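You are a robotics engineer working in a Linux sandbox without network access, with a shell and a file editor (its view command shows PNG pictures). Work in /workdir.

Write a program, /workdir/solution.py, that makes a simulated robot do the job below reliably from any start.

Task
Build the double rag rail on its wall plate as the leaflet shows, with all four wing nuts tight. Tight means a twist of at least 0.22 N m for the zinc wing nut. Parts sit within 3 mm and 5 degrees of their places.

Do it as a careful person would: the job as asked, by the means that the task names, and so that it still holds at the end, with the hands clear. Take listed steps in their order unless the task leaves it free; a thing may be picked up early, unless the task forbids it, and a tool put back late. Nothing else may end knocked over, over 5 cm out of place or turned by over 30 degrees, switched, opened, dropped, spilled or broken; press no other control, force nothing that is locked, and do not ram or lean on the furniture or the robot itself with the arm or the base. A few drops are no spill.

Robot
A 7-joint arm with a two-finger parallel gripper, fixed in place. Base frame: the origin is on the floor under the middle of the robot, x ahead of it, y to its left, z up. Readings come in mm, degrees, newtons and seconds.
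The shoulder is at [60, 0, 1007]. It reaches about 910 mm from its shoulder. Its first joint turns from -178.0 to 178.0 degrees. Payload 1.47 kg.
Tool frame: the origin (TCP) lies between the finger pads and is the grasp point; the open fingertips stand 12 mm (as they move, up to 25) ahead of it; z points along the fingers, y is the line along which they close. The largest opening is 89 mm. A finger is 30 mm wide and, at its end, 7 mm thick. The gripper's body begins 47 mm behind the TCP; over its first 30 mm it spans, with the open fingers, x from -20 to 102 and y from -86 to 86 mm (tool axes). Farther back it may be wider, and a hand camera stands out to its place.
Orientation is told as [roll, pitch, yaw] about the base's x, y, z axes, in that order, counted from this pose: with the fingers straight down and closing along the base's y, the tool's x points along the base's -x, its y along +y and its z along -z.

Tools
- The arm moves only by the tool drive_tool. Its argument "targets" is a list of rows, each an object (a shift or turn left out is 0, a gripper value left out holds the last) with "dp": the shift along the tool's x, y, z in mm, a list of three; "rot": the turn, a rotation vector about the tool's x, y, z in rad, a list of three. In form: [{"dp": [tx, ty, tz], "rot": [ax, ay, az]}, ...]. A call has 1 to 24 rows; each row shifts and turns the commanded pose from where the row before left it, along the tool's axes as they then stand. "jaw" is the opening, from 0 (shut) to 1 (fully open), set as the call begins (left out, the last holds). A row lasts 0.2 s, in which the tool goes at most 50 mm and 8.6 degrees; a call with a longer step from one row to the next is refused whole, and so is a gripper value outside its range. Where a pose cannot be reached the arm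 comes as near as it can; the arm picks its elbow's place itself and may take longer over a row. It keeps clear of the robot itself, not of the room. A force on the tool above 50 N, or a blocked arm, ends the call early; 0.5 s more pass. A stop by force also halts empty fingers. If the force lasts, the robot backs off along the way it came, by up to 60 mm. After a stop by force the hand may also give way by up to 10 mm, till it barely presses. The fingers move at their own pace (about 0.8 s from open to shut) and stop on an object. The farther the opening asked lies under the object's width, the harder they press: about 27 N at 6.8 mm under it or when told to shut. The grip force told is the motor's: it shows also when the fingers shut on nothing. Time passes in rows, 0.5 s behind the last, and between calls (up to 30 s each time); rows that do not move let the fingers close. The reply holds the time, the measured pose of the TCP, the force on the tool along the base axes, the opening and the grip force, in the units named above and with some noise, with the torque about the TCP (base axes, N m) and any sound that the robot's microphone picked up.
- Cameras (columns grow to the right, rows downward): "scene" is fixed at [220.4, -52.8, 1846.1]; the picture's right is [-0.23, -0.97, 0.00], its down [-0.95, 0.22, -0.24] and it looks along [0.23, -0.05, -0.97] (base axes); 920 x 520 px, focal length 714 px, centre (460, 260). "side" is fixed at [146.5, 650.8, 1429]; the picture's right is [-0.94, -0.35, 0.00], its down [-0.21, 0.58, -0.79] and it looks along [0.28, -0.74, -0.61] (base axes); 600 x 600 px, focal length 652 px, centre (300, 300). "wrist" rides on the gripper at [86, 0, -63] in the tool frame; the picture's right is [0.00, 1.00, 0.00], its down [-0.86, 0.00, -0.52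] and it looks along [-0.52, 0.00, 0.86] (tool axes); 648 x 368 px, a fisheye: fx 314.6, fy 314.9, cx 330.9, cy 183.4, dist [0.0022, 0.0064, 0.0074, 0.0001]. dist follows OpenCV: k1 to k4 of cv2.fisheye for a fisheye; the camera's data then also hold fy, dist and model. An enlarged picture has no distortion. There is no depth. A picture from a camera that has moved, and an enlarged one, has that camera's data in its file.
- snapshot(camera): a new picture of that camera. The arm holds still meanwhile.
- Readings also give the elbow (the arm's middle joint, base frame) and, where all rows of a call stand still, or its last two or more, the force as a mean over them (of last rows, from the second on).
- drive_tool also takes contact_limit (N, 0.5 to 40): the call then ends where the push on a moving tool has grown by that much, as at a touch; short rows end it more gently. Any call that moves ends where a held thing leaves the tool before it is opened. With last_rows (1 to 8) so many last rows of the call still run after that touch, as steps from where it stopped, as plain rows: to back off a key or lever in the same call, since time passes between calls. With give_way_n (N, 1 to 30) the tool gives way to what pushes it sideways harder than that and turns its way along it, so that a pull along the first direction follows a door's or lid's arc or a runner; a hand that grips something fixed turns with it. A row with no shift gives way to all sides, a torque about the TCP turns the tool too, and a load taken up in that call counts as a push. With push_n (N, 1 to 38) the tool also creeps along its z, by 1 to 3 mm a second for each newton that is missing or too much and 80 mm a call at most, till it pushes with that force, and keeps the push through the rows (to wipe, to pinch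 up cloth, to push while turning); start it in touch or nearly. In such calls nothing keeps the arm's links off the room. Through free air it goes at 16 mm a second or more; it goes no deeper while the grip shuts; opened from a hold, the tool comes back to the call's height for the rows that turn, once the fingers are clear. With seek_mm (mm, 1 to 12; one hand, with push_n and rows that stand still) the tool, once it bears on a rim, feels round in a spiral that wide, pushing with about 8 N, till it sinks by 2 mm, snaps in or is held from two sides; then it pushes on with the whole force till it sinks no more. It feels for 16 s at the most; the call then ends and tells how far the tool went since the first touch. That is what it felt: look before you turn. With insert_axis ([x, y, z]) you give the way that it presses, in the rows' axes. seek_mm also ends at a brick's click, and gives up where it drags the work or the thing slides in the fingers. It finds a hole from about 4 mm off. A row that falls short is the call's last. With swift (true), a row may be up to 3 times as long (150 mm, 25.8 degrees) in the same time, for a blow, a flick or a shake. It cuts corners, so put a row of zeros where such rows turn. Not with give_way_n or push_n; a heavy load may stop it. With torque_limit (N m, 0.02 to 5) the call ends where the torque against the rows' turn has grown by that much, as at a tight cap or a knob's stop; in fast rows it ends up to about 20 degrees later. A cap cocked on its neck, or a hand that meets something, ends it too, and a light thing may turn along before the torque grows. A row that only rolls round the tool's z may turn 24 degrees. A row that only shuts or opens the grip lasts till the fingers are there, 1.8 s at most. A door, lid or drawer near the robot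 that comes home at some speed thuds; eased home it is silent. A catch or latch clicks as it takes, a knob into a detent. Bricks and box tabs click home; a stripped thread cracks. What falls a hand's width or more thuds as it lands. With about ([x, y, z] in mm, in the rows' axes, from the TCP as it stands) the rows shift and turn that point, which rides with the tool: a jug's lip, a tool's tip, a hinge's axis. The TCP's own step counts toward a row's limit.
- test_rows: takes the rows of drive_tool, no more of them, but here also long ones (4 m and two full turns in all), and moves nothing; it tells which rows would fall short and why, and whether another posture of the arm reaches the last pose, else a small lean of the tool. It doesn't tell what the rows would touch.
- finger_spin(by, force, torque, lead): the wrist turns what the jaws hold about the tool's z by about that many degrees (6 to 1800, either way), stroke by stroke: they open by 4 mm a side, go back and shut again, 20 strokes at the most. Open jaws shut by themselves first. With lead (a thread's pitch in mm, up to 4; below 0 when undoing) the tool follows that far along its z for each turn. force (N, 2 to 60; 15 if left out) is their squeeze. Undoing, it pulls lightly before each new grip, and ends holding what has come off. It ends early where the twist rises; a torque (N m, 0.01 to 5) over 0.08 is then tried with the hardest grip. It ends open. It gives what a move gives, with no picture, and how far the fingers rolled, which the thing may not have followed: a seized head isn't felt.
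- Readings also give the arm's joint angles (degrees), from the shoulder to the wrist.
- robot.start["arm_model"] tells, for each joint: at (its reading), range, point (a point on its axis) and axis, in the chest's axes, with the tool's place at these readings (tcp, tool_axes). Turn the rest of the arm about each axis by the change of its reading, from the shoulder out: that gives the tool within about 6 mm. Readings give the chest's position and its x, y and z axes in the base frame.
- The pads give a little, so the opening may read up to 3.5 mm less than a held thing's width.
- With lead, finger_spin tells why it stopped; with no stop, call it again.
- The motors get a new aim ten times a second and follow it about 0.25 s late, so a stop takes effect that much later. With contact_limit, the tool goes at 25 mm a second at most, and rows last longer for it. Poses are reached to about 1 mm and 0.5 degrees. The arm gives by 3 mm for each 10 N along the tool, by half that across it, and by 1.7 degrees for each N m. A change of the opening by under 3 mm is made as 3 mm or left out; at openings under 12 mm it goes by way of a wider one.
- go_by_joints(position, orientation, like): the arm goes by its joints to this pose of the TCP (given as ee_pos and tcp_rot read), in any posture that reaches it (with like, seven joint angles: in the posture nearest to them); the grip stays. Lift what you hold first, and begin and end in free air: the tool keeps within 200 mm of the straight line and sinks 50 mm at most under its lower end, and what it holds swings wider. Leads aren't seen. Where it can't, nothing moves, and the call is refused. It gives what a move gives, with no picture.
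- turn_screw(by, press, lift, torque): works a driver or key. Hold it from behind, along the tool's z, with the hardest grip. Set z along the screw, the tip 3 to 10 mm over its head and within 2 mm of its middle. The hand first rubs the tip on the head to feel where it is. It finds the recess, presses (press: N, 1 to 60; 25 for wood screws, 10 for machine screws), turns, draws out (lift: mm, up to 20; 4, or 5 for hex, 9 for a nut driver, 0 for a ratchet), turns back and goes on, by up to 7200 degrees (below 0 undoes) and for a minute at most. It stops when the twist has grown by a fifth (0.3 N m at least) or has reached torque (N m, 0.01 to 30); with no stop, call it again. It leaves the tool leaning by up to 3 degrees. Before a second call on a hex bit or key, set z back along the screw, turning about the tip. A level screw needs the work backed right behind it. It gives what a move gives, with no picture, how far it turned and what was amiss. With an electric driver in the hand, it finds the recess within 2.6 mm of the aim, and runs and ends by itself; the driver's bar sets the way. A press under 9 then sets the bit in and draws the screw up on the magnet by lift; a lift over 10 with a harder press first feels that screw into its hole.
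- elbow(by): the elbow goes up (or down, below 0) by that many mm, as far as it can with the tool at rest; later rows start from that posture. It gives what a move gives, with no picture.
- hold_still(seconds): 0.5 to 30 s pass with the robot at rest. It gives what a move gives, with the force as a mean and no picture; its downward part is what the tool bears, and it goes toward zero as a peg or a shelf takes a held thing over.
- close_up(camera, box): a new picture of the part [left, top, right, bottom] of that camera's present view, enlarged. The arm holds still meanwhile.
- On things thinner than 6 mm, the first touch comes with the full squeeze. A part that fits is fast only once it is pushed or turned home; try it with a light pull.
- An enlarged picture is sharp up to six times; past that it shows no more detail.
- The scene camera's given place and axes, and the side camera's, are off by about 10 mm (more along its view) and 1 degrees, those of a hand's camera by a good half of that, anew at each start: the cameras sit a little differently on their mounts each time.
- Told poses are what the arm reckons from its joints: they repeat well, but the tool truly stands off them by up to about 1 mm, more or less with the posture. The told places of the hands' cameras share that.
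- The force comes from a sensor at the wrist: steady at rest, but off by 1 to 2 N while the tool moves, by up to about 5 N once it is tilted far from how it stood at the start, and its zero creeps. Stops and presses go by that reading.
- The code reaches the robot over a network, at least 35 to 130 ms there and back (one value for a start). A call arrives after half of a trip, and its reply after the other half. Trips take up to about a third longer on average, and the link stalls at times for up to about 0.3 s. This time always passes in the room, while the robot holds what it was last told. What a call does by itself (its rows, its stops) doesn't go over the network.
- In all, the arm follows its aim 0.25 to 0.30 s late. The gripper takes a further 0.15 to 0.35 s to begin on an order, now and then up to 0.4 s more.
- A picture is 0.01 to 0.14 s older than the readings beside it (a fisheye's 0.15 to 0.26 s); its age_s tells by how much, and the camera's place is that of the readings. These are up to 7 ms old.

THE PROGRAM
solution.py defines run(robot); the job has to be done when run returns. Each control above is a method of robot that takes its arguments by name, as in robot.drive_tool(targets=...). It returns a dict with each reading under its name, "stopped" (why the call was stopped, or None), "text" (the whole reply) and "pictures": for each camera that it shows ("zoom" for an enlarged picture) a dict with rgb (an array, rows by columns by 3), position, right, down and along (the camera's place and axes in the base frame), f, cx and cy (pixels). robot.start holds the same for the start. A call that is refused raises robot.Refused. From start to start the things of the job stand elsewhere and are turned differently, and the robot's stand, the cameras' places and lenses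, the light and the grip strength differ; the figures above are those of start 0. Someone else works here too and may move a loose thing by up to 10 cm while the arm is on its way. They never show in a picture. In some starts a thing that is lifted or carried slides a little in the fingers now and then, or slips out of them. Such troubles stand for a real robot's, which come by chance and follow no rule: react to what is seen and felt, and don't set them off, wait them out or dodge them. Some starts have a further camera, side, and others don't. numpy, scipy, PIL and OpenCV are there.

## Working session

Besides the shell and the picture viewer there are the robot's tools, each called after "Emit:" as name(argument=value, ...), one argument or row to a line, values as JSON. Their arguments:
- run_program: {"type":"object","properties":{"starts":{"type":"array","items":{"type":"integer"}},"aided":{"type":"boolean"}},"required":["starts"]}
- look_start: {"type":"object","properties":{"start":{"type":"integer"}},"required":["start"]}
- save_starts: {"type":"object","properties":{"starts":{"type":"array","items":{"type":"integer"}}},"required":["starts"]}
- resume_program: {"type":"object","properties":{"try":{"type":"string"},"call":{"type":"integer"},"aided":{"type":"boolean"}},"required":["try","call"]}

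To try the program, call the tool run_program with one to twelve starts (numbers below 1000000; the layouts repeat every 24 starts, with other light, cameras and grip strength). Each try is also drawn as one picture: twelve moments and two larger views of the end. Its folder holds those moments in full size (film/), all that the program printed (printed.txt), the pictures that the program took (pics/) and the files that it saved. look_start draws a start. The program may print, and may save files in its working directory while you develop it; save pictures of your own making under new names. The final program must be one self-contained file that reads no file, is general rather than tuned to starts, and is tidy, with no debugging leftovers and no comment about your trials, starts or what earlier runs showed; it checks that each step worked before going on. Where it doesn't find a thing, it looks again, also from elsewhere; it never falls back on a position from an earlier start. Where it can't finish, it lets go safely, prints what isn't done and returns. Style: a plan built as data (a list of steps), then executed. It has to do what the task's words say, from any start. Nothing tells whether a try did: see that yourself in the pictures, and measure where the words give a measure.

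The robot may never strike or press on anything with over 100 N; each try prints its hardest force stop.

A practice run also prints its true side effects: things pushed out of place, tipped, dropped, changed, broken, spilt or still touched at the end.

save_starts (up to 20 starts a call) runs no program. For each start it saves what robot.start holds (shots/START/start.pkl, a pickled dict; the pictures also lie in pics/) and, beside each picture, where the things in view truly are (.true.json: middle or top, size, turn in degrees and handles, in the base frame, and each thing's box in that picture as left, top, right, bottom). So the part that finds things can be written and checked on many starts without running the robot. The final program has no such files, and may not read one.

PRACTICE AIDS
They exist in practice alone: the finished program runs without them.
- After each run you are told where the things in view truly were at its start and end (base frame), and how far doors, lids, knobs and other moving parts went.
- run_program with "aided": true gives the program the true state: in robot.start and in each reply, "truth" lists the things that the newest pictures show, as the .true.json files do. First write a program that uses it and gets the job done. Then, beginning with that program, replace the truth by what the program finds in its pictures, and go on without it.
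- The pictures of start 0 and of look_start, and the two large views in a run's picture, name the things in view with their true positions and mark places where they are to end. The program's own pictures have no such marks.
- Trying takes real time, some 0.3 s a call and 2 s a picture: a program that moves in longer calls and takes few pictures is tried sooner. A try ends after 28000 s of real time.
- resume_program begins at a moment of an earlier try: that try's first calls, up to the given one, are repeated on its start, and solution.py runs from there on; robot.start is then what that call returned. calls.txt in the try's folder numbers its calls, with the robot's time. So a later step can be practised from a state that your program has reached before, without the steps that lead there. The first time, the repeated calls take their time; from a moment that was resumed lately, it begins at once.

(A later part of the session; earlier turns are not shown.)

```bash
cd /workdir/src; cat 50_map.py 60_scene.py
```

```text
# ---------------------------------------------------------------------------
# Finding things on a map of the table, seen from above
# ---------------------------------------------------------------------------

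class Chart:
    """A grid of square cells laid level in the base frame, with its middle at the origin of a pose."""

    def __init__(self, T, size, cell):
        self.T, self.cell = T, cell
        self.shape = (round(size[1] / cell), round(size[0] / cell))
        self.middle = (np.array(self.shape[::-1]) - 1) / 2
        self.points = self.place(np.stack(np.indices(self.shape)[::-1], -1))

    def place(self, px):
        flat = (np.asarray(px) - self.middle) * self.cell
        return apply(self.T, np.concatenate([flat, np.zeros_like(flat[..., :1])], -1))

    def pixels(self, points):
        return apply(inv(self.T), points)[..., :2] / self.cell + self.middle

    def paint(self, image, points, value, grow=0.0):
        """Fills the outline of the points, grown by so many mm."""
        hull = cv2.convexHull(self.pixels(points).round().astype(np.int32))
        cv2.fillConvexPoly(image, hull, value)
        if grow:
            cv2.polylines(image, [hull], True, value, max(1, round(2 * grow / self.cell)))

    def matches(self, layers, rate, angles, apart, count, border=cv2.BORDER_CONSTANT):
        """The best places for a pattern, as (score, pose).

        rate(mean) gives the pattern's score everywhere; mean(layer, x, y, length, width) is that
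        layer's mean over a rectangle in the pattern's own frame.
        """
        side = int(math.hypot(*self.shape))
        best, best_angle = np.full(self.shape, -1e9, np.float32), np.zeros(self.shape)
        for angle in angles:
            warp = cv2.getRotationMatrix2D(tuple(self.middle), angle, 1.0)
            warp[:, 2] += side / 2 - self.middle
            turned = [cv2.warpAffine(layer, warp, (side, side), borderMode=border) for layer in layers]

            def mean(layer, x, y, length, width):
                box = cv2.blur(turned[layer], tuple(round(n / self.cell) // 2 * 2 + 1 for n in (length, width)))
                return np.roll(box, (-round(y / self.cell), -round(x / self.cell)), (0, 1))

            score = cv2.warpAffine(rate(mean), warp, self.shape[::-1], flags=cv2.WARP_INVERSE_MAP | cv2.INTER_LINEAR)
            best_angle[score > best] = angle
            best = np.maximum(best, score)
        found = []
        for _ in range(count):
            row, column = np.unravel_index(best.argmax(), self.shape)
            T = shift(self.place([column, row])) @ turn(Z * (heading(self.T[:3, 0]) + best_angle[row, column]))
            found.append((float(best[row, column]), T))
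            self.paint(best, apply(T, corners(apart)), -1e9)
        return found


def contrast(mean, layer, length, width, band):
    """How much more of a layer lies in a rectangle than in a band round it."""
    inner, outer = length * width, (length + 2 * band) * (width + 2 * band)
    inside = mean(layer, 0, 0, length, width)
    return inside - (mean(layer, 0, 0, length + 2 * band, width + 2 * band) * outer - inside * inner) / (outer - inner)


def hues(rgb):
    """Colours as green over red, blue over green, and brightness, all in logarithms."""
    red, green, blue = np.moveaxis(np.log(rgb + 3.0), -1, 0)
    return np.stack([green - red, blue - green, green], -1)


def likeness(hue, model, tolerance):
    return np.exp(-0.5 * np.sum(((hue - model) / tolerance) ** 2, -1)).astype(np.float32)


TABLE_HUE = np.array([-0.12, 0.0, -0.37])     # measured from the board's, as are all hues below
WOOD_TOLERANCE = np.array([0.045, 0.08, 0.4])


def find_board(view, around):
    """The likeliest pose of the board before a point: a light patch of its size in the darker table top."""
    chart = Chart(shift([around[0] + 350, around[1], BOARD_Z]), (1200, 1800), 8.0)
    hue = hues(view.sample(cv2.blur(view.rgb, (5, 5)), view.pixels(chart.points)))
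    seen = view.shows(chart.points.reshape(-1, 3)).reshape(chart.shape)
    cv2.setRNGSeed(0)
    _, _, shades = cv2.kmeans((hue[seen] / WOOD_TOLERANCE).astype(np.float32), 20, None,
                              (cv2.TERM_CRITERIA_MAX_ITER, 20, 0), 2, cv2.KMEANS_PP_CENTERS)
    length, width = BOARD_SIZE[:2]

    def rate(mean):
        light = np.maximum(contrast(mean, 0, length, width, 16) + contrast(mean, 0, length, width, 48), 0)
        dark = np.maximum(-contrast(mean, 1, length, width, 16) - contrast(mean, 1, length, width, 48), 0)
        return np.sqrt(light * dark) + light / 4

    found = []
    for shade in shades * WOOD_TOLERANCE:
        layers = [likeness(hue, shade + offset, WOOD_TOLERANCE) * seen for offset in (0, TABLE_HUE)]
        found += chart.matches(layers, rate, np.arange(0, 180, 3.0), (0, 0, 0), 1)
    return max(found, key=lambda match: match[0])


def mosaic(chart, views):
    """The chart's colours, each cell from the view that looks most steeply on it, and which cells are seen."""
    points = chart.points.reshape(-1, 3)
    steepness = np.array([unit(view.camera[:3, 3] - points)[:, 2] * view.shows(points) for view in views])
    colours = np.array([view.sample(view.rgb, view.pixels(chart.points)).reshape(-1, 3) for view in views])
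    rgb = colours[steepness.argmax(0), np.arange(len(points))]
    return rgb.reshape(*chart.shape, 3), steepness.max(0).reshape(chart.shape) > 0


def ramp(values, low, high):
    return np.clip((values - low) / (high - low), 0, 1).astype(np.float32)


def disc(diameter):
    return cv2.getStructuringElement(cv2.MORPH_ELLIPSE, (round(diameter) // 2 * 2 + 1,) * 2)


class Survey:
    """The board and the table round it, sorted by colour."""

    def __init__(self, views, board):
        self.chart = chart = Chart(board @ shift([0, 30, 5]), (1200, 560), 1.5)
        rgb, seen = mosaic(chart, views)
        local = apply(inv(board), chart.points)[..., :2]
        beyond = (np.abs(local) - BOARD_SIZE[:2] / 2).max(-1)
        hue = hues(rgb)
        hue -= np.median(hue[seen & (beyond < -10)], 0)
        tint = (hue[..., 0] - TABLE_HUE[0] * (beyond > 3)).astype(np.float32)
        self.green = ramp(hue[..., 0], 0.28, 0.4)
        self.dark = ramp(hue[..., 2], -0.15, -0.55)
        self.cloth = (hue[..., 1] < -0.4) & (hue[..., 0] < 0.15) & seen
        self.bulky = self.big_patches(((tint > 0.15) | self.cloth | ~seen) & (local[..., 1] > 0) & (beyond > 8))
        self.bulky &= local[..., 1] > BOARD_SIZE[1] / 2
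        self.steel = ramp(tint, 0.04, 0.1) * (1 - self.green)
        self.table_edge = self.near_edge(1 - ramp(tint, 0.05, 0.12))
        free = seen & (cv2.dilate(self.bulky, disc(7)) == 0) & (np.abs(local[..., 0]) < 540)
        free &= apply(inv(self.table_edge), chart.points)[..., 1] > 1
        sheen = cv2.morphologyEx(cv2.blur(tint * free, (5, 5)), cv2.MORPH_OPEN, disc(41))
        self.grey = ramp(tint - np.maximum(cv2.blur(sheen, (9, 9)), 0), 0.04, 0.1) * (1 - self.green) * free
        self.green *= free
        steps = cv2.morphologyEx(hue[..., 2].astype(np.float32), cv2.MORPH_GRADIENT, disc(3))
        self.busy = ramp(steps, 0.12, 0.35) * free * np.where(np.abs(beyond) < 4, 0.4, 1).astype(np.float32)

    @staticmethod
    def big_patches(mask):
        """The parts of a mask that are wider than any part of the kit, with their small holes filled."""
        _, labels, stats, _ = cv2.connectedComponentsWithStats((~mask).astype(np.uint8), connectivity=4)
        filled = (mask | (stats[labels, cv2.CC_STAT_AREA] < 9000)).astype(np.uint8)
        return cv2.dilate(cv2.morphologyEx(filled, cv2.MORPH_OPEN, disc(36)), disc(11)) & filled

    def near_edge(self, wood):
        def rate(mean):
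            return mean(0, 0, 12, 900, 21) - mean(0, 0, -12, 900, 21)

        local = apply(inv(self.chart.T), self.chart.points)
        wood[(local[..., 1] > -150) | (np.abs(local[..., 0]) > 450)] = 1
        return self.chart.matches([wood], rate, np.arange(-6, 6.1, 0.5), (0, 0, 0), 1, cv2.BORDER_REPLICATE)[0][1]

    def clutter(self):
        """The height to keep above: big things behind the board are taken to rise steeply from their rims."""
        cloth = cv2.dilate(self.cloth.astype(np.uint8), disc(9)) > 0
        rise = [np.minimum(2.2 * self.chart.cell * cv2.distanceTransform(mask, cv2.DIST_L2, 5), top)
                for mask, top in ((self.bulky, 80), (self.bulky & ~cloth, 270))]
        return TABLE_Z + np.maximum(*rise)

    def plate(self):
        def rate(mean):
            feet = [mean(0, x, 0, 50, 110) for x in (-STUD_X, STUD_X)]
            return np.minimum(*feet) - mean(0, 0, 0, 150, 110) + contrast(mean, 1, *PLATE_SIZE[:2], 10)

        _, T = self.chart.matches([self.steel, self.dark], rate, np.arange(0, 180, 2.0), (0, 0, 0), 1)[0]
        return shift(Z * (BOARD_Z - T[2, 3])) @ T

    def strike(self, points, views):
        """Leaves a thing that is accounted for out of all further searches."""
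        eye = min((view.camera[:3, 3] for view in views), key=lambda place: norm(place - points.mean(0)))
        cast = eye + (points - eye) * ((self.chart.T[2, 3] - eye[2]) / (points[:, 2:] - eye[2]))
        for layer in (self.green, self.grey, self.busy):
            self.chart.paint(layer, np.vstack([points, cast]), 0.0, 2.5)

    def spots(self, colour, count):
        """Where things of this colour seem to lie, as level poses."""
        def block(mean):
            return contrast(mean, 0, 112, 24, 9)

        def bar(mean):
            caps = np.minimum(mean(1, -CAP_X, 0, 12, 14), mean(1, CAP_X, 0, 12, 14))
            return contrast(mean, 0, 290, 9, 12) * (0.5 + 0.5 * caps)

        def small(mean):
            grey, busy = (np.maximum(contrast(mean, layer, 36, 21, 8), 0) for layer in (0, 1))
            return np.sqrt(grey * busy)

        layers, rate, step, apart, least = {
            "green": ([self.green], block, 5, (150, 36, 0), 0.3),
            "black": ([self.grey * self.dark], block, 5, (150, 36, 0), 0.3),
            "pale": ([self.grey * (1 - self.dark)], block, 5, (150, 36, 0), 0.3),
            "capped": ([self.grey, self.dark], bar, 1.5, (400, 30, 0), 0.25),
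            "small": ([self.grey, self.busy], small, 30, (56, 40, 0), 0.12)}[colour]
        return [T for score, T in self.chart.matches(layers, rate, np.arange(0, 180, step), apart, count)
                if score > least]


# ---------------------------------------------------------------------------
# What is known of the table
# ---------------------------------------------------------------------------

NEAR, WIDE = 14.0, 38.0     # how far round a spot a part is sought, at first and then


@dataclass(eq=False)
class Part:
    kind: Kind
    pose: np.ndarray
    built: bool = False

    @property
    def place(self):
        return self.pose[:3, 3]

    @property
    def outline(self):
        return apply(self.pose, corners(self.kind.size))

    @property
    def upright(self):
        up = abs(self.pose[2, 2]) if self.kind.two_sided else self.pose[2, 2]
        return self.kind is BAR or up > (0.9 if self.kind is NUT else 0.75)

    def boxes(self):
        if self.kind is BAR:
            level = levelled(self.pose)
            return [(level, (292, 14, 14))] + [(level @ shift(X * x), (18, 22, 22)) for x in (-CAP_X, CAP_X)]
        return [(self.pose, self.kind.size)]


def count(kind, parts):
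    return sum(part.kind is kind for part in parts)


@dataclass
class Scene:
    board: np.ndarray = None    # middle of the board's top, y away from the robot
    plate: np.ndarray = None    # middle of the plate's underside, y away from the robot
    parts: list = field(default_factory=list)
    lost: list = field(default_factory=list)    # parts gone astray, where they were last known
    chart: Chart = None
    clutter: np.ndarray = None  # on the chart: the height to keep above other things

    def loose(self, kind):
        return [part for part in self.parts if part.kind is kind and not part.built]

    def built_at(self, kind, spot):
        """The part of this kind that is built in at a spot of the plate, or None."""
        place = apply(self.plate, [*spot, kind.level])
        return next((part for part in self.parts
                     if part.built and part.kind is kind and norm((part.place - place)[:2]) < 15), None)

    def lose(self, part):
        self.parts.remove(part)
        self.lost.append(Part(part.kind, part.pose))

    def move_plate(self, T):
        for part in self.parts:
            if part.built:
                part.pose = T @ inv(self.plate) @ part.pose
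        self.plate = T

    def boxes(self, parts):
        """The board, the plate and these parts as (pose, size)."""
        found = [box for part in parts for box in part.boxes()]
        if self.board is not None:
            found.append((self.board @ shift(-Z * BOARD_SIZE[2] / 2), BOARD_SIZE))
            found += [(self.board @ shift(place), size) for place, size in BOARD_RESTS]
        if self.plate is not None:
            found.append((self.plate @ shift(Z * PLATE_SIZE[2] / 2), PLATE_SIZE))
            for x in (-STUD_X, STUD_X):
                found.append((self.plate @ shift([x, 0, FOOT_TOP / 2]), (55, 115, FOOT_TOP)))
                found += [(self.plate @ shift([x, y, STUD_TOP / 2]), (8, 8, STUD_TOP)) for y in (-STUD_Y, STUD_Y)]
        return found

    def others(self, part):
        return [other for other in self.parts if other is not part]

    def solids(self, without=None, plate=True):
        """What may hide a thing from the camera."""
        things = [(BOARD, self.board), (PLATE, self.plate if plate else None)]
        things += [(part.kind.shape, part.pose) for part in self.others(without)]
        return [solid for shape, T in things if T is not None for solid in shape.solids_at(T)]

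    def over_clutter(self, points):
        if self.clutter is None:
            return points[:, 2] - TABLE_Z
        px = np.clip(self.chart.pixels(points).round().astype(int), 0, np.array(self.chart.shape[::-1]) - 1)
        return points[:, 2] - self.clutter[px[:, 1], px[:, 0]]

    def distance(self, points, parts, far=40.0):
        """How far each point is from the table, the board, the plate or one of these parts, up to far."""
        nearest = np.minimum(self.over_clutter(points), far)
        low, high = points.min(0) - far, points.max(0) + far
        for T, size in self.boxes(parts):
            extent = np.abs(T[:3, :3]) @ size / 2
            if np.all(T[:3, 3] + extent > low) and np.all(T[:3, 3] - extent < high):
                nearest = np.minimum(nearest, box_distance(points, T, size))
        return nearest

    def room(self, tools, opening, without=None):
        """The room that the hand has to spare at the worst of these poses."""
        points, needed = hand_points(round(opening))
        return min((self.distance(apply(T, points), self.others(without), 25.0) - needed).min() for T in tools)

    def grounded(self, T):
        """The level pose at which a part would come to lie at this place."""
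        line = T[:3, 3] * [1, 1, 0] + np.outer(TABLE_Z + np.arange(120), Z)
        free = self.distance(line, [part for part in self.parts if part.built]) > 0
        return pose(flat(T)[:3, :3], line[free.argmax()] + Z * 6)

    def sunk(self, points):
        """How deep the points reach into the table or the board."""
        in_board = -box_distance(points, self.board @ shift(-Z * 50), BOARD_SIZE + Z * (100 - BOARD_SIZE[2]))
        return max(in_board.max(), TABLE_Z - points[:, 2].min())

    def identify(self, colour, spot, views, radius):
        """The part of this colour that the views show best near a level pose, and how well they show it."""
        found, built = [], [part for part in self.parts if part.built]
        for kind in (kind for kind in KIT if kind.colour == colour and count(kind, built) < KIT[kind]):
            guesses = [spot @ attitude for attitude in attitudes(kind, radius > NEAR)]
            if kind is BAR:
                guesses.append(between_caps(spot, views, radius + 10))
            T, score = search(kind.shape, guesses, views, radius, 20 if kind is NUT or radius > NEAR else 8, FINE)
            skin = apply(T, kind.skin)
            afloat, sunk = self.distance(skin, self.parts).min(), self.sunk(skin)
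            score -= 0.03 * np.clip(abs(afloat) - 2.5, 0, 4) + 0.06 * np.clip(sunk - 2.5, 0, 5)
            found.append((Part(kind, shift(-Z * afloat) @ T if abs(afloat) < 2 else T), score))
        return max(found, key=lambda entry: entry[1])


@functools.lru_cache(maxsize=None)
def attitudes(kind, anyhow):
    """Ways in which a loose part may lie, to start fits from."""
    if kind is NUT:
        return [turn(Z * yaw) @ turn(X * tilt) @ turn(Z * spin) for tilt in range(0, 181, 20)
                for yaw in np.linspace(0, 360, max(1, round(18 * math.sin(math.radians(tilt)))), endpoint=False)
                for spin in range(0, 180, 20)]
    if kind is BAR:
        return [turn([0, pitch, yaw]) for pitch in (range(-18, 19, 2) if anyhow else (0, -2, 2))
                for yaw in (np.arange(-9, 9.1, 1.5) if anyhow else (0, -1.5, 1.5))]
    rolls = (0, -22, 22, 90) + (() if kind.two_sided else (-90, 180)) + ((-45, 45) if anyhow else ())
    yaws, pitches = (range(-24, 25, 8), range(-45, 46, 9)) if anyhow else ((0,), (0, -9, 9))
    return [turn(Z * yaw) @ turn(Y * pitch) @ turn(X * roll) for yaw in yaws for pitch in pitches for roll in rolls]


def between_caps(spot, views, radius):
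    """A bar's pose from its two caps, each sought on its own."""
    a, b = (apply(sighted(CAP, spot @ turn(Z * yaw), views, radius)[1], X * CAP_X) for yaw in (0, 180))
    return levelled(pose(np.column_stack([unit(a - b), Y, Z]), (a + b) / 2))


def levelled(T):
    """The pose rolled about its x axis till its y axis is level."""
    return frame(T[:3, 3], Z - T[2, 0] * T[:3, 0], T[:3, 0])


def flat(T):
    return shift(T[:3, 3]) @ turn(Z * heading(T[:3, 0]))


def facing_away(T):
    """A pose that is the same turned by half a turn, with its y away from the robot."""
    return T if np.dot(T[:2, 1], T[:2, 3]) > 0 else T @ turn(Z * 180)
```

```bash
cd /workdir/src; cat 70_work.py 72_find.py 75_grasp.py
```

```text
# ---------------------------------------------------------------------------
# Getting about
# ---------------------------------------------------------------------------

TRAVEL_Z = BOARD_Z + 103.0      # nothing of the hand or its load travels lower
LOOK_DISTANCE = 220.0


class Mover:
    def __init__(self, robot):
        self.arm = Arm(robot)
        self.eye = Eye(self.arm)
        self.scene = Scene()
        self.held = None        # the part in the hand
        self.grip = None        # its pose in the tool's frame
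        self.tried = []         # holds that were tried for the step at hand and came to nothing
        self.tile_offsets = itertools.cycle([(0, 0, 0), (-40, -45, 0), (40, 40, 0)])

    def lifted(self, T):
        """The pose, raised as far as it takes to travel safely."""
        points = np.vstack([hand_points(round(self.arm.opening))[0]]
                           + ([apply(self.grip, corners(self.held.kind.size))] if self.held else []))
        points = apply(T, points)
        return shift(Z * max(0, TRAVEL_Z - points[:, 2].min(), 15 - self.scene.over_clutter(points).min())) @ T

    def aloft(self, T):
        """The pose lifted, and drawn in a little where it would else be out of reach."""
        high = self.lifted(T)
        excess = np.clip(self.arm.span(high) - 636, 0, 0.3 * (high[2, 3] - T[2, 3]))
        return shift(-excess * bearing(self.radial(T[:3, 3]))) @ high

    def rise(self, least=0.0):
        """Lifts the hand clear of everything on the board."""
        self.arm.line(self.aloft(shift(Z * least) @ self.arm.aim))

    def route(self, goal):
        """Up, round and down."""
        start = self.arm.aim
        high = self.aloft(start)
        marks = [start, high] + [self.lifted(T) for T in self.arm.swing(high, self.aloft(goal))] + [goal]
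        legs = [straight(a, b, 45.0, 8.4) for a, b in zip(marks, marks[1:]) if not np.allclose(a, b)]
        return sum(legs, []) or [goal]

    def mend_posture(self):
        arm = self.arm
        if arm.twisted:
            LOG("twisted", str(arm.reply["joint angles"]), 0, arm.pose)
            _, angle, *_, spin = arm.polar(arm.aim)
            arm.drive(self.route(arm.from_polar([480, angle, TABLE_Z + 380, 0, 0, spin])))
            if arm.pose[2, 3] > TABLE_Z + 300:
                arm.untwist()
            LOG("untwisted", str(arm.reply["joint angles"]), 0, arm.pose)

    def travel(self, goal):
        self.mend_posture()
        if not self.arm.drive(self.route(goal)):
            raise Setback(f"the arm did not get through: {self.arm.reply['stopped'] or 'out of reach'}")
        self.arm.raise_elbow()

    def can_reach(self, goal, *then):
        self.mend_posture()
        return self.arm.reaches(self.route(goal) + list(then))

    def travel_to_one_of(self, goals):
        for goal in itertools.islice((T for T in goals if self.arm.strain(T) < 1.2), 12):
            if self.can_reach(goal):
                return self.travel(goal)
        raise Setback("no place to look from is in reach")

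    def go_and_face(self, point, camera_heading, distance=LOOK_DISTANCE, tip=0.0):
        """Brings the camera before a point, if it can with this heading and the tool tipped so far toward it."""
        out = bearing(self.radial(point))
        options = []
        for swerve, outward, back in itertools.product((0, 20, -20, 45, -45, 90, -90, 180), (0, 15, 30, -15), (0, 40)):
            angle = camera_heading + swerve
            lean = np.cross(bearing(angle), Z) * tip + np.cross(out, Z) * outward
            T = self.eye.station(point, distance + back, angle, lean)
            high = self.lifted(T)
            cost = abs(swerve) / 60 + abs(outward) / 30 + back / 60 + 3 * self.arm.strain(high)
            options.append((cost + (high[2, 3] - T[2, 3]) / 15, high))
        self.travel_to_one_of(cheapest(options))

    def radial(self, point):
        return heading(point - self.arm.shoulder)

    def look_at(self, points, pad, part=None, plate=True):
        return self.eye.look(points, pad, self.scene.solids(part, plate))


def cheapest(options):
    """The options of (cost, option) pairs, the cheapest first."""
    return [option for _, option in sorted(options, key=lambda pair: pair[0])]


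# ---------------------------------------------------------------------------
# Finding the board, the plate and the parts
# ---------------------------------------------------------------------------

GOOD_FIT, FAIR_FIT = 0.42, 0.31


class Finder(Mover):
    def get_bearings(self):
        """Finds the board and the plate, and learns from the plate how the camera sits on the hand."""
        for angle in (10, -20, 40):
            point = self.arm.shoulder * [1, 1, 0] + bearing(angle) * 400 + Z * BOARD_Z
            self.travel_to_one_of(self.eye.overhead(point, height, angle) for height in (520, 470))
            score, board = find_board(self.eye.look(point, 700), self.arm.shoulder)
            if score > 0.55:
                break
        else:
            raise Setback("the board is not to be seen")
        board = facing_away(board)
        views = self.tiles(board)
        survey = Survey(views, board)
        self.scene.chart, self.scene.clutter = survey.chart, survey.clutter()
        self.scene.plate = self.calibrate(facing_away(survey.plate()))
        for view in views:
            view.camera = view.tool @ self.eye.mount
        guesses = [board @ shift([x, y, 0]) @ turn(Z * yaw)
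                   for x in (-27, -9, 9, 27) for y in (-12, 12) for yaw in (-2, 0, 2)]
        self.scene.board, _ = search(BOARD, guesses, views, 0, len(guesses), (14, 9, 6, 4, 2.5, 1.5),
                                     slack=(60, 60, 0.01, 0.01, 0.01, 10))
        self.take_stock(views)
        if len(self.scene.parts) < sum(KIT.values()):
            self.take_stock(self.tiles(self.scene.board))

    def tiles(self, board):
        """Views straight down on the board, from end to end, and each time from other places."""
        views, away, offset = [], heading(board[:3, 1]), next(self.tile_offsets)
        for x in (-345, -115, 115, 345):
            point = apply(board, np.add([x, 10, 0], offset))
            self.travel_to_one_of(self.eye.overhead(point, height, away + swerve)
                                  for height in (450, 390) for swerve in (0, 25, -25))
            views.append(self.eye.look(point, 270))
        return views

    def calibrate(self, plate):
        side = min((-1, 1), key=lambda s: norm(apply(plate, X * s * STUD_X) - self.arm.shoulder))
        foot = shift([side * STUD_X, 0, 45])
        sightings = []
        for angle, tip in ((0, 28), (-100, 0), (-90, 28), (0, 0), (90, 28), (100, 0)):
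            point = (plate @ foot)[:3, 3]
            self.go_and_face(point, heading(plate[:3, 1]) + angle, 215, tip)
            view = self.eye.look(point, 85)
            guesses = [T @ turn(Z * yaw, foot[:3, 3]) for T in along_sight(plate, view, range(-48, 49, 6))
                       for yaw in (-2.5, 0, 2.5)]
            seen, score = search(PLATE, guesses, [view], 35, 10)
            if score > 0.55:
                sightings.append((view.tool, inv(view.camera) @ seen))
        while len(sightings) >= 4:
            plate, misses = self.eye.calibrate(sightings, apply(foot, corners((55, 100, 60))))
            if misses.max() < 0.8:
                return plate
            del sightings[misses.argmax()]
        raise Setback("the wall plate is not to be seen clearly")

    def take_stock(self, views):
        """Finds the loose parts: spots on the tiles, each looked at closely unless it is known already."""
        scene = self.scene
        survey = Survey(views, scene.board)
        scene.chart, scene.clutter = survey.chart, survey.clutter()
        known = [part for part in scene.parts if not part.built and count(part.kind, scene.parts) <= KIT[part.kind]]
        scene.parts = [part for part in scene.parts if part.built]
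        for x in (-STUD_X, STUD_X):
            survey.strike(apply(scene.plate @ shift([x, 0, 52]), corners((56, 116, 66))), views)
        for part in scene.parts:
            survey.strike(part.outline, views)
        for colour in dict.fromkeys(kind.colour for kind in KIT):
            alike = [part for part in known if part.kind.colour == colour]
            missing = (sum(KIT[kind] for kind in KIT if kind.colour == colour)
                       - sum(part.kind.colour == colour for part in scene.parts))
            found = self.confirm(colour, [scene.grounded(T) for T in survey.spots(colour, missing + 4)], alike)
            new = (part for part in found if all(norm(part.place - other.place) > 8 for other in scene.parts))
            for part in itertools.islice(new, max(missing, 0)):
                scene.parts.append(part)
                survey.strike(part.outline, views)
        if len(scene.parts) == sum(KIT.values()):
            del scene.lost[:-1]

    def confirm(self, colour, spots, known):
        """Yields the parts of a colour that lie at the spots or where parts were known.

        Should that not be enough, it looks more widely there and where parts were lost; doubtful parts come last.
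        """
        leads, doubtful = [], []
        for spot in spots + [flat(part.pose) for part in known]:
            same = [part for part in known if 0 < norm((part.place - spot[:3, 3])[:2]) < 10]
            part, score = (same[0], 1.0) if same else self.examine(colour, spot, NEAR)
            if score > GOOD_FIT:
                yield part
            else:
                leads.append((-score, spot))
                doubtful += [(-score, part)] * int(score > FAIR_FIT)
        for part in (part for part in self.scene.lost if part.kind.colour == colour):
            leads += [(-FAIR_FIT, self.scene.grounded(part.pose)), (-FAIR_FIT, flat(part.pose))]
        for spot in cheapest(leads):
            part, score = self.examine(colour, spot, WIDE)
            if score > GOOD_FIT:
                yield part
            doubtful += [(-score, part)] * int(score > FAIR_FIT)
        yield from cheapest(doubtful)

    def examine(self, colour, spot, radius):
        """Looks from two sides at where a part of this colour seems to lie; returns the best fit and its score."""
        point, radial = spot[:3, 3], self.radial(spot[:3, 3])
        size = next(kind.size for kind in KIT if kind.colour == colour)
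        lengthwise = radial + wrap(2 * (heading(spot[:3, 0]) - radial)) / 2
        across = lengthwise - math.copysign(75, lengthwise - radial)
        stations = {"small": ((radial - 35, LOOK_DISTANCE, 20), (radial + 45, LOOK_DISTANCE, 0)),
                    "capped": ((lengthwise, 300, 25), (across, 300, 0))
                    }.get(colour, ((lengthwise, LOOK_DISTANCE, 15), (across, LOOK_DISTANCE, 0)))
        views = []
        for station in stations:
            self.go_and_face(point, *station)
            views.append(self.look_at(apply(spot, corners(size)), radius + 1))
        part, score = self.scene.identify(colour, spot, views, radius)
        LOG("examine", part.kind.name, score, part.pose, views, part.kind.shape)
        return part, score

    def find_again(self, part):
        """Looks anew at a part that may have moved a little."""
        self.scene.parts.remove(part)
        for radius in (NEAR, WIDE):
            found, score = self.examine(part.kind.colour, flat(part.pose), radius)
            if score > FAIR_FIT and found.kind is part.kind:
                self.scene.parts.append(found)
                return found
        raise Setback(f"the {part.kind.name} is not where it was")

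    def sight_plate(self, side):
        """Measures the plate afresh by one of its feet, from where the hand is; tells whether it was seen."""
        foot = apply(self.scene.plate @ shift([side * STUD_X, 0, 52]), corners((55, 115, 66)))
        view = self.look_at(foot, 5, plate=False)
        if self.held:
            view.solids += self.held.kind.shape.solids_at(view.tool @ self.grip)
        slack = (10, 10, 0.5, 0.15, 0.15, 3)
        T, score = max(fit(PLATE, self.scene.plate, [view], FINE[1:], slack),
                       search(PLATE, [self.scene.plate], [view], 12, slack=slack), key=lambda found: found[1])
        LOG("plate", "", score, T, [view], PLATE, self.scene.plate)
        if score > 0.5:
            self.scene.move_plate(T)
        return score > 0.5

    def find_plate_again(self, views):
        """Looks for the plate where it was, and then where the tiles show it."""
        known = self.scene.plate
        shown = shift(Z * (known[2, 3] - BOARD_Z)) @ Survey(views, self.scene.board).plate()
        shown = shown if np.dot(shown[:3, 0], known[:3, 0]) > 0 else shown @ turn(Z * 180)
        for guess, side in itertools.product((known, shown), (-1, 1)):
            self.scene.move_plate(guess)
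            self.go_and_face(apply(guess, [side * STUD_X, 0, 45]), heading(guess[:3, 1]), 215, 15)
            if self.sight_plate(side):
                return
        self.scene.move_plate(known)
        raise Setback("the wall plate is not to be seen clearly")


# ---------------------------------------------------------------------------
# Choosing a grasp
# ---------------------------------------------------------------------------

HOVER = 55.0    # from how far the fingers come in
LEANS = [(0, 0), (12, 0), (-12, 0), (0, 12), (0, -12), (24, 0), (-24, 0), (0, 24), (0, -24), (40, 0), (55, 0)]


@dataclass
class Hold:
    """A way to take a part, but for how deep the fingers go and how wide they open."""
    axes: np.ndarray        # of the tool
    centre: np.ndarray      # a point in the middle plane of the pads
    closing: np.ndarray     # the normal of the faces that the pads meet

    def is_like(self, other):
        return norm(self.centre - other.centre) < 7 and np.abs(self.axes - other.axes).max() < 0.14


@dataclass
class Grasp:
    hold: Hold
    tool: np.ndarray
    opening: float
    width: float
    bite: float
    cost: float


def square_to(closing, down):
    """The tool's axes for closing along one vector and pointing as near along another as can be."""
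    down = unit(down - closing * np.dot(down, closing))
    return pose(np.column_stack([np.cross(closing, down), closing, down]))


def long_holds(part):
    """Holds across a block or a bar, with their costs."""
    if part.kind is BAR:
        closing, slides = levelled(part.pose)[:3, 1], (0, -20, 20, -45, 45)
        rolls = {0: 0, -10: 0.1, 10: 0.1, -20: 0.3, 20: 0.3}
    else:
        closing, slides = min(part.pose[:3, 1:3].T, key=lambda axis: abs(axis[2])), (0, -14, 14, -28, 28, -42, 42)
        rolls = {0: 0, -9: 2.0, 9: 2.0, -17: 2.6, 17: 2.6, -25: 3.4, 25: 3.4}
    along = part.pose[:3, 0]
    down = np.cross(along, closing) * -np.sign(np.cross(along, closing)[2])
    for side, pitch, roll, slide in itertools.product((1, -1), (0, -10, 10, -20, 20, -30, 30), rolls, slides):
        axes = square_to(side * closing, down) @ turn(Y * pitch) @ turn(X * roll)
        yield (abs(pitch) / 25 + rolls[roll] + abs(slide) / 50,
               Hold(axes, part.place + along * slide, closing))


def nut_holds(part):
    """An upright nut is taken by its hub, any other by its wing tips; if need be, anyhow."""
    wings, faces, axis = part.pose[:3, :3].T
    for side, pitch in itertools.product((1, -1), (0, -10, 10, -20, 20, -30, 30, 45)):
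        if part.upright:
            yield abs(pitch) / 5, Hold(square_to(side * faces, -axis) @ turn(Y * pitch), part.place, faces)
        elif abs(wings[2]) < 0.75:
            for level, swivel, inset in itertools.product((1, 0.5, 0), (0, -12, 12), (8, 5, 0, -5, -8)):
                closing = unit(wings * [1, 1, 1 - level])
                axes = square_to(side * closing, -Z) @ turn(Y * pitch) @ turn(Z * swivel)
                askew = angle_between(closing, wings)
                if askew < 23 and (level == 1 or abs(wings[2]) > 0.1):
                    yield (abs(pitch) / 15 + abs(swivel) / 12 + askew / 60 + abs(inset) / 20,
                           Hold(axes, part.place + axis * 4.5 + axes[:3, 0] * inset, axes[:3, 1]))
    for angle, (pitch, roll), slide in itertools.product(range(0, 360, 15), LEANS, (0, -9, 9)):
        axes = upright_tool(None, angle) @ turn([roll, pitch, 0])
        askew = min(angle_between(axes[:3, 1], sign * line) for sign in (1, -1) for line in (wings, faces, axis))
        if askew < 40:
            yield (8 + askew / 15 + (abs(pitch) + abs(roll)) / 20 + abs(slide) / 15,
                   Hold(axes, part.place + axes[:3, 0] * slide, axes[:3, 1]))


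def fit_fingers(scene, part, hold):
    """The best grasp of this hold for which the hand has room, or None; it costs what it falls short of the ideal."""
    skin = (apply(part.pose, part.kind.skin) - hold.centre) @ hold.axes[:3, :3]
    column = skin[np.abs(skin[:, 0]) < 16]
    out = column @ (hold.closing @ hold.axes[:3, :3])
    rim = max(column[side * out > (side * out).max() - 0.35, 2].min() for side in (1, -1))
    for bite in np.arange(part.kind.bite, 2.4 if part.kind is NUT else 3.4, -0.75):
        between = column[column[:, 2] < rim + bite, 1]
        middle, width = (between.max() + between.min()) / 2, np.ptp(between)
        tool = shift(hold.centre) @ hold.axes @ shift([0, middle, rim + bite - tip_reach(width)])
        if scene.room([tool], width, part) < -0.6:
            continue
        for spare in (6.0, 4.0, 2.5) if bite > 5 else (4.0, 2.5):
            way = [tool @ shift(-Z * back) for back in (0, 8, 20, 40, HOVER)]
            if scene.room(way, width + 2 * spare, part) >= 0:
                shortfall = 4 * (1 - bite / part.kind.bite) ** 2 + (6 - spare) / 8
                return Grasp(hold, tool, width + 2 * spare, width, bite, shortfall)
    return None


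def ways_down(kind, grip, width):
    """How a part held like this can be set down on a bare top, as costs and poses of the tool over the spot.

    Right side up is best; it may be let go at some slant, from which it falls to its rest. Else it is
    laid gently on its side, to be taken anew, or stood on its end so that it tips over the right way.
    """
    along, side, up = grip[:3, :3].T
    back = -Z if kind is NUT else unit(along * along[2] - Z)
    rests = [(0, top, 28 if kind is NUT else 40) for top in (up, -up)[:1 + kind.two_sided]]
    rests += [(4.5, unit(top - 0.07 * up), 0) if kind is NUT else (4.5, top, 8) for top in (side, -side)]
    rests += [(9, back, 0)] + [(7, unit(end + 0.25 * up), 0) for end in (along, -along) if kind in (SADDLE, CLAMP)]
    hand, needed = hand_points(round(width + 10))
    for cost, top, most in rests:
        for slant in np.arange(0, min(most, angle_between(top, back)) + 1, 4):
            axes = inv(frame(None, apply(turn(unit(np.cross(top, back)) * slant), top), along))
            underside = apply(axes @ grip, kind.skin)[:, 2].min()
            fall = max(0.0, underside - (hand @ axes[2, :3] - needed).min() + 0.1)
            if fall < 3.5:
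                lift = Z * (fall - underside) - apply(axes, grip[:3, 3]) * [1, 1, 0]
                yield cost + slant / 20 + fall * (1 if cost else 0.3), shift(lift) @ axes


def grasps(scene, arm, part, tried, enough=10):
    """The best grasps for a part, by cost; those like a hold that was tried in vain come later."""
    holds = [(cost + 2.5 * strain ** 2 + abs(arm.polar(T)[5]) / 900 + sum(map(hold.is_like, tried)), hold)
             for cost, hold in (nut_holds if part.kind is NUT else long_holds)(part)
             for T in [shift(hold.centre) @ hold.axes @ shift(-Z * 20)]
             for strain in [arm.strain(T)] if strain < 1.15]
    found = []
    for cost, hold in sorted(holds, key=lambda pair: pair[0]):
        if sum(grasp.cost <= cost for grasp in found) >= enough:
            break
        grasp = fit_fingers(scene, part, hold)
        if grasp:
            if not part.upright:
                cost += min((c for c, _ in ways_down(part.kind, inv(grasp.tool) @ part.pose, grasp.width)), default=12)
            grasp.cost += cost
            found.append(grasp)
    return sorted(found, key=lambda grasp: grasp.cost)
```

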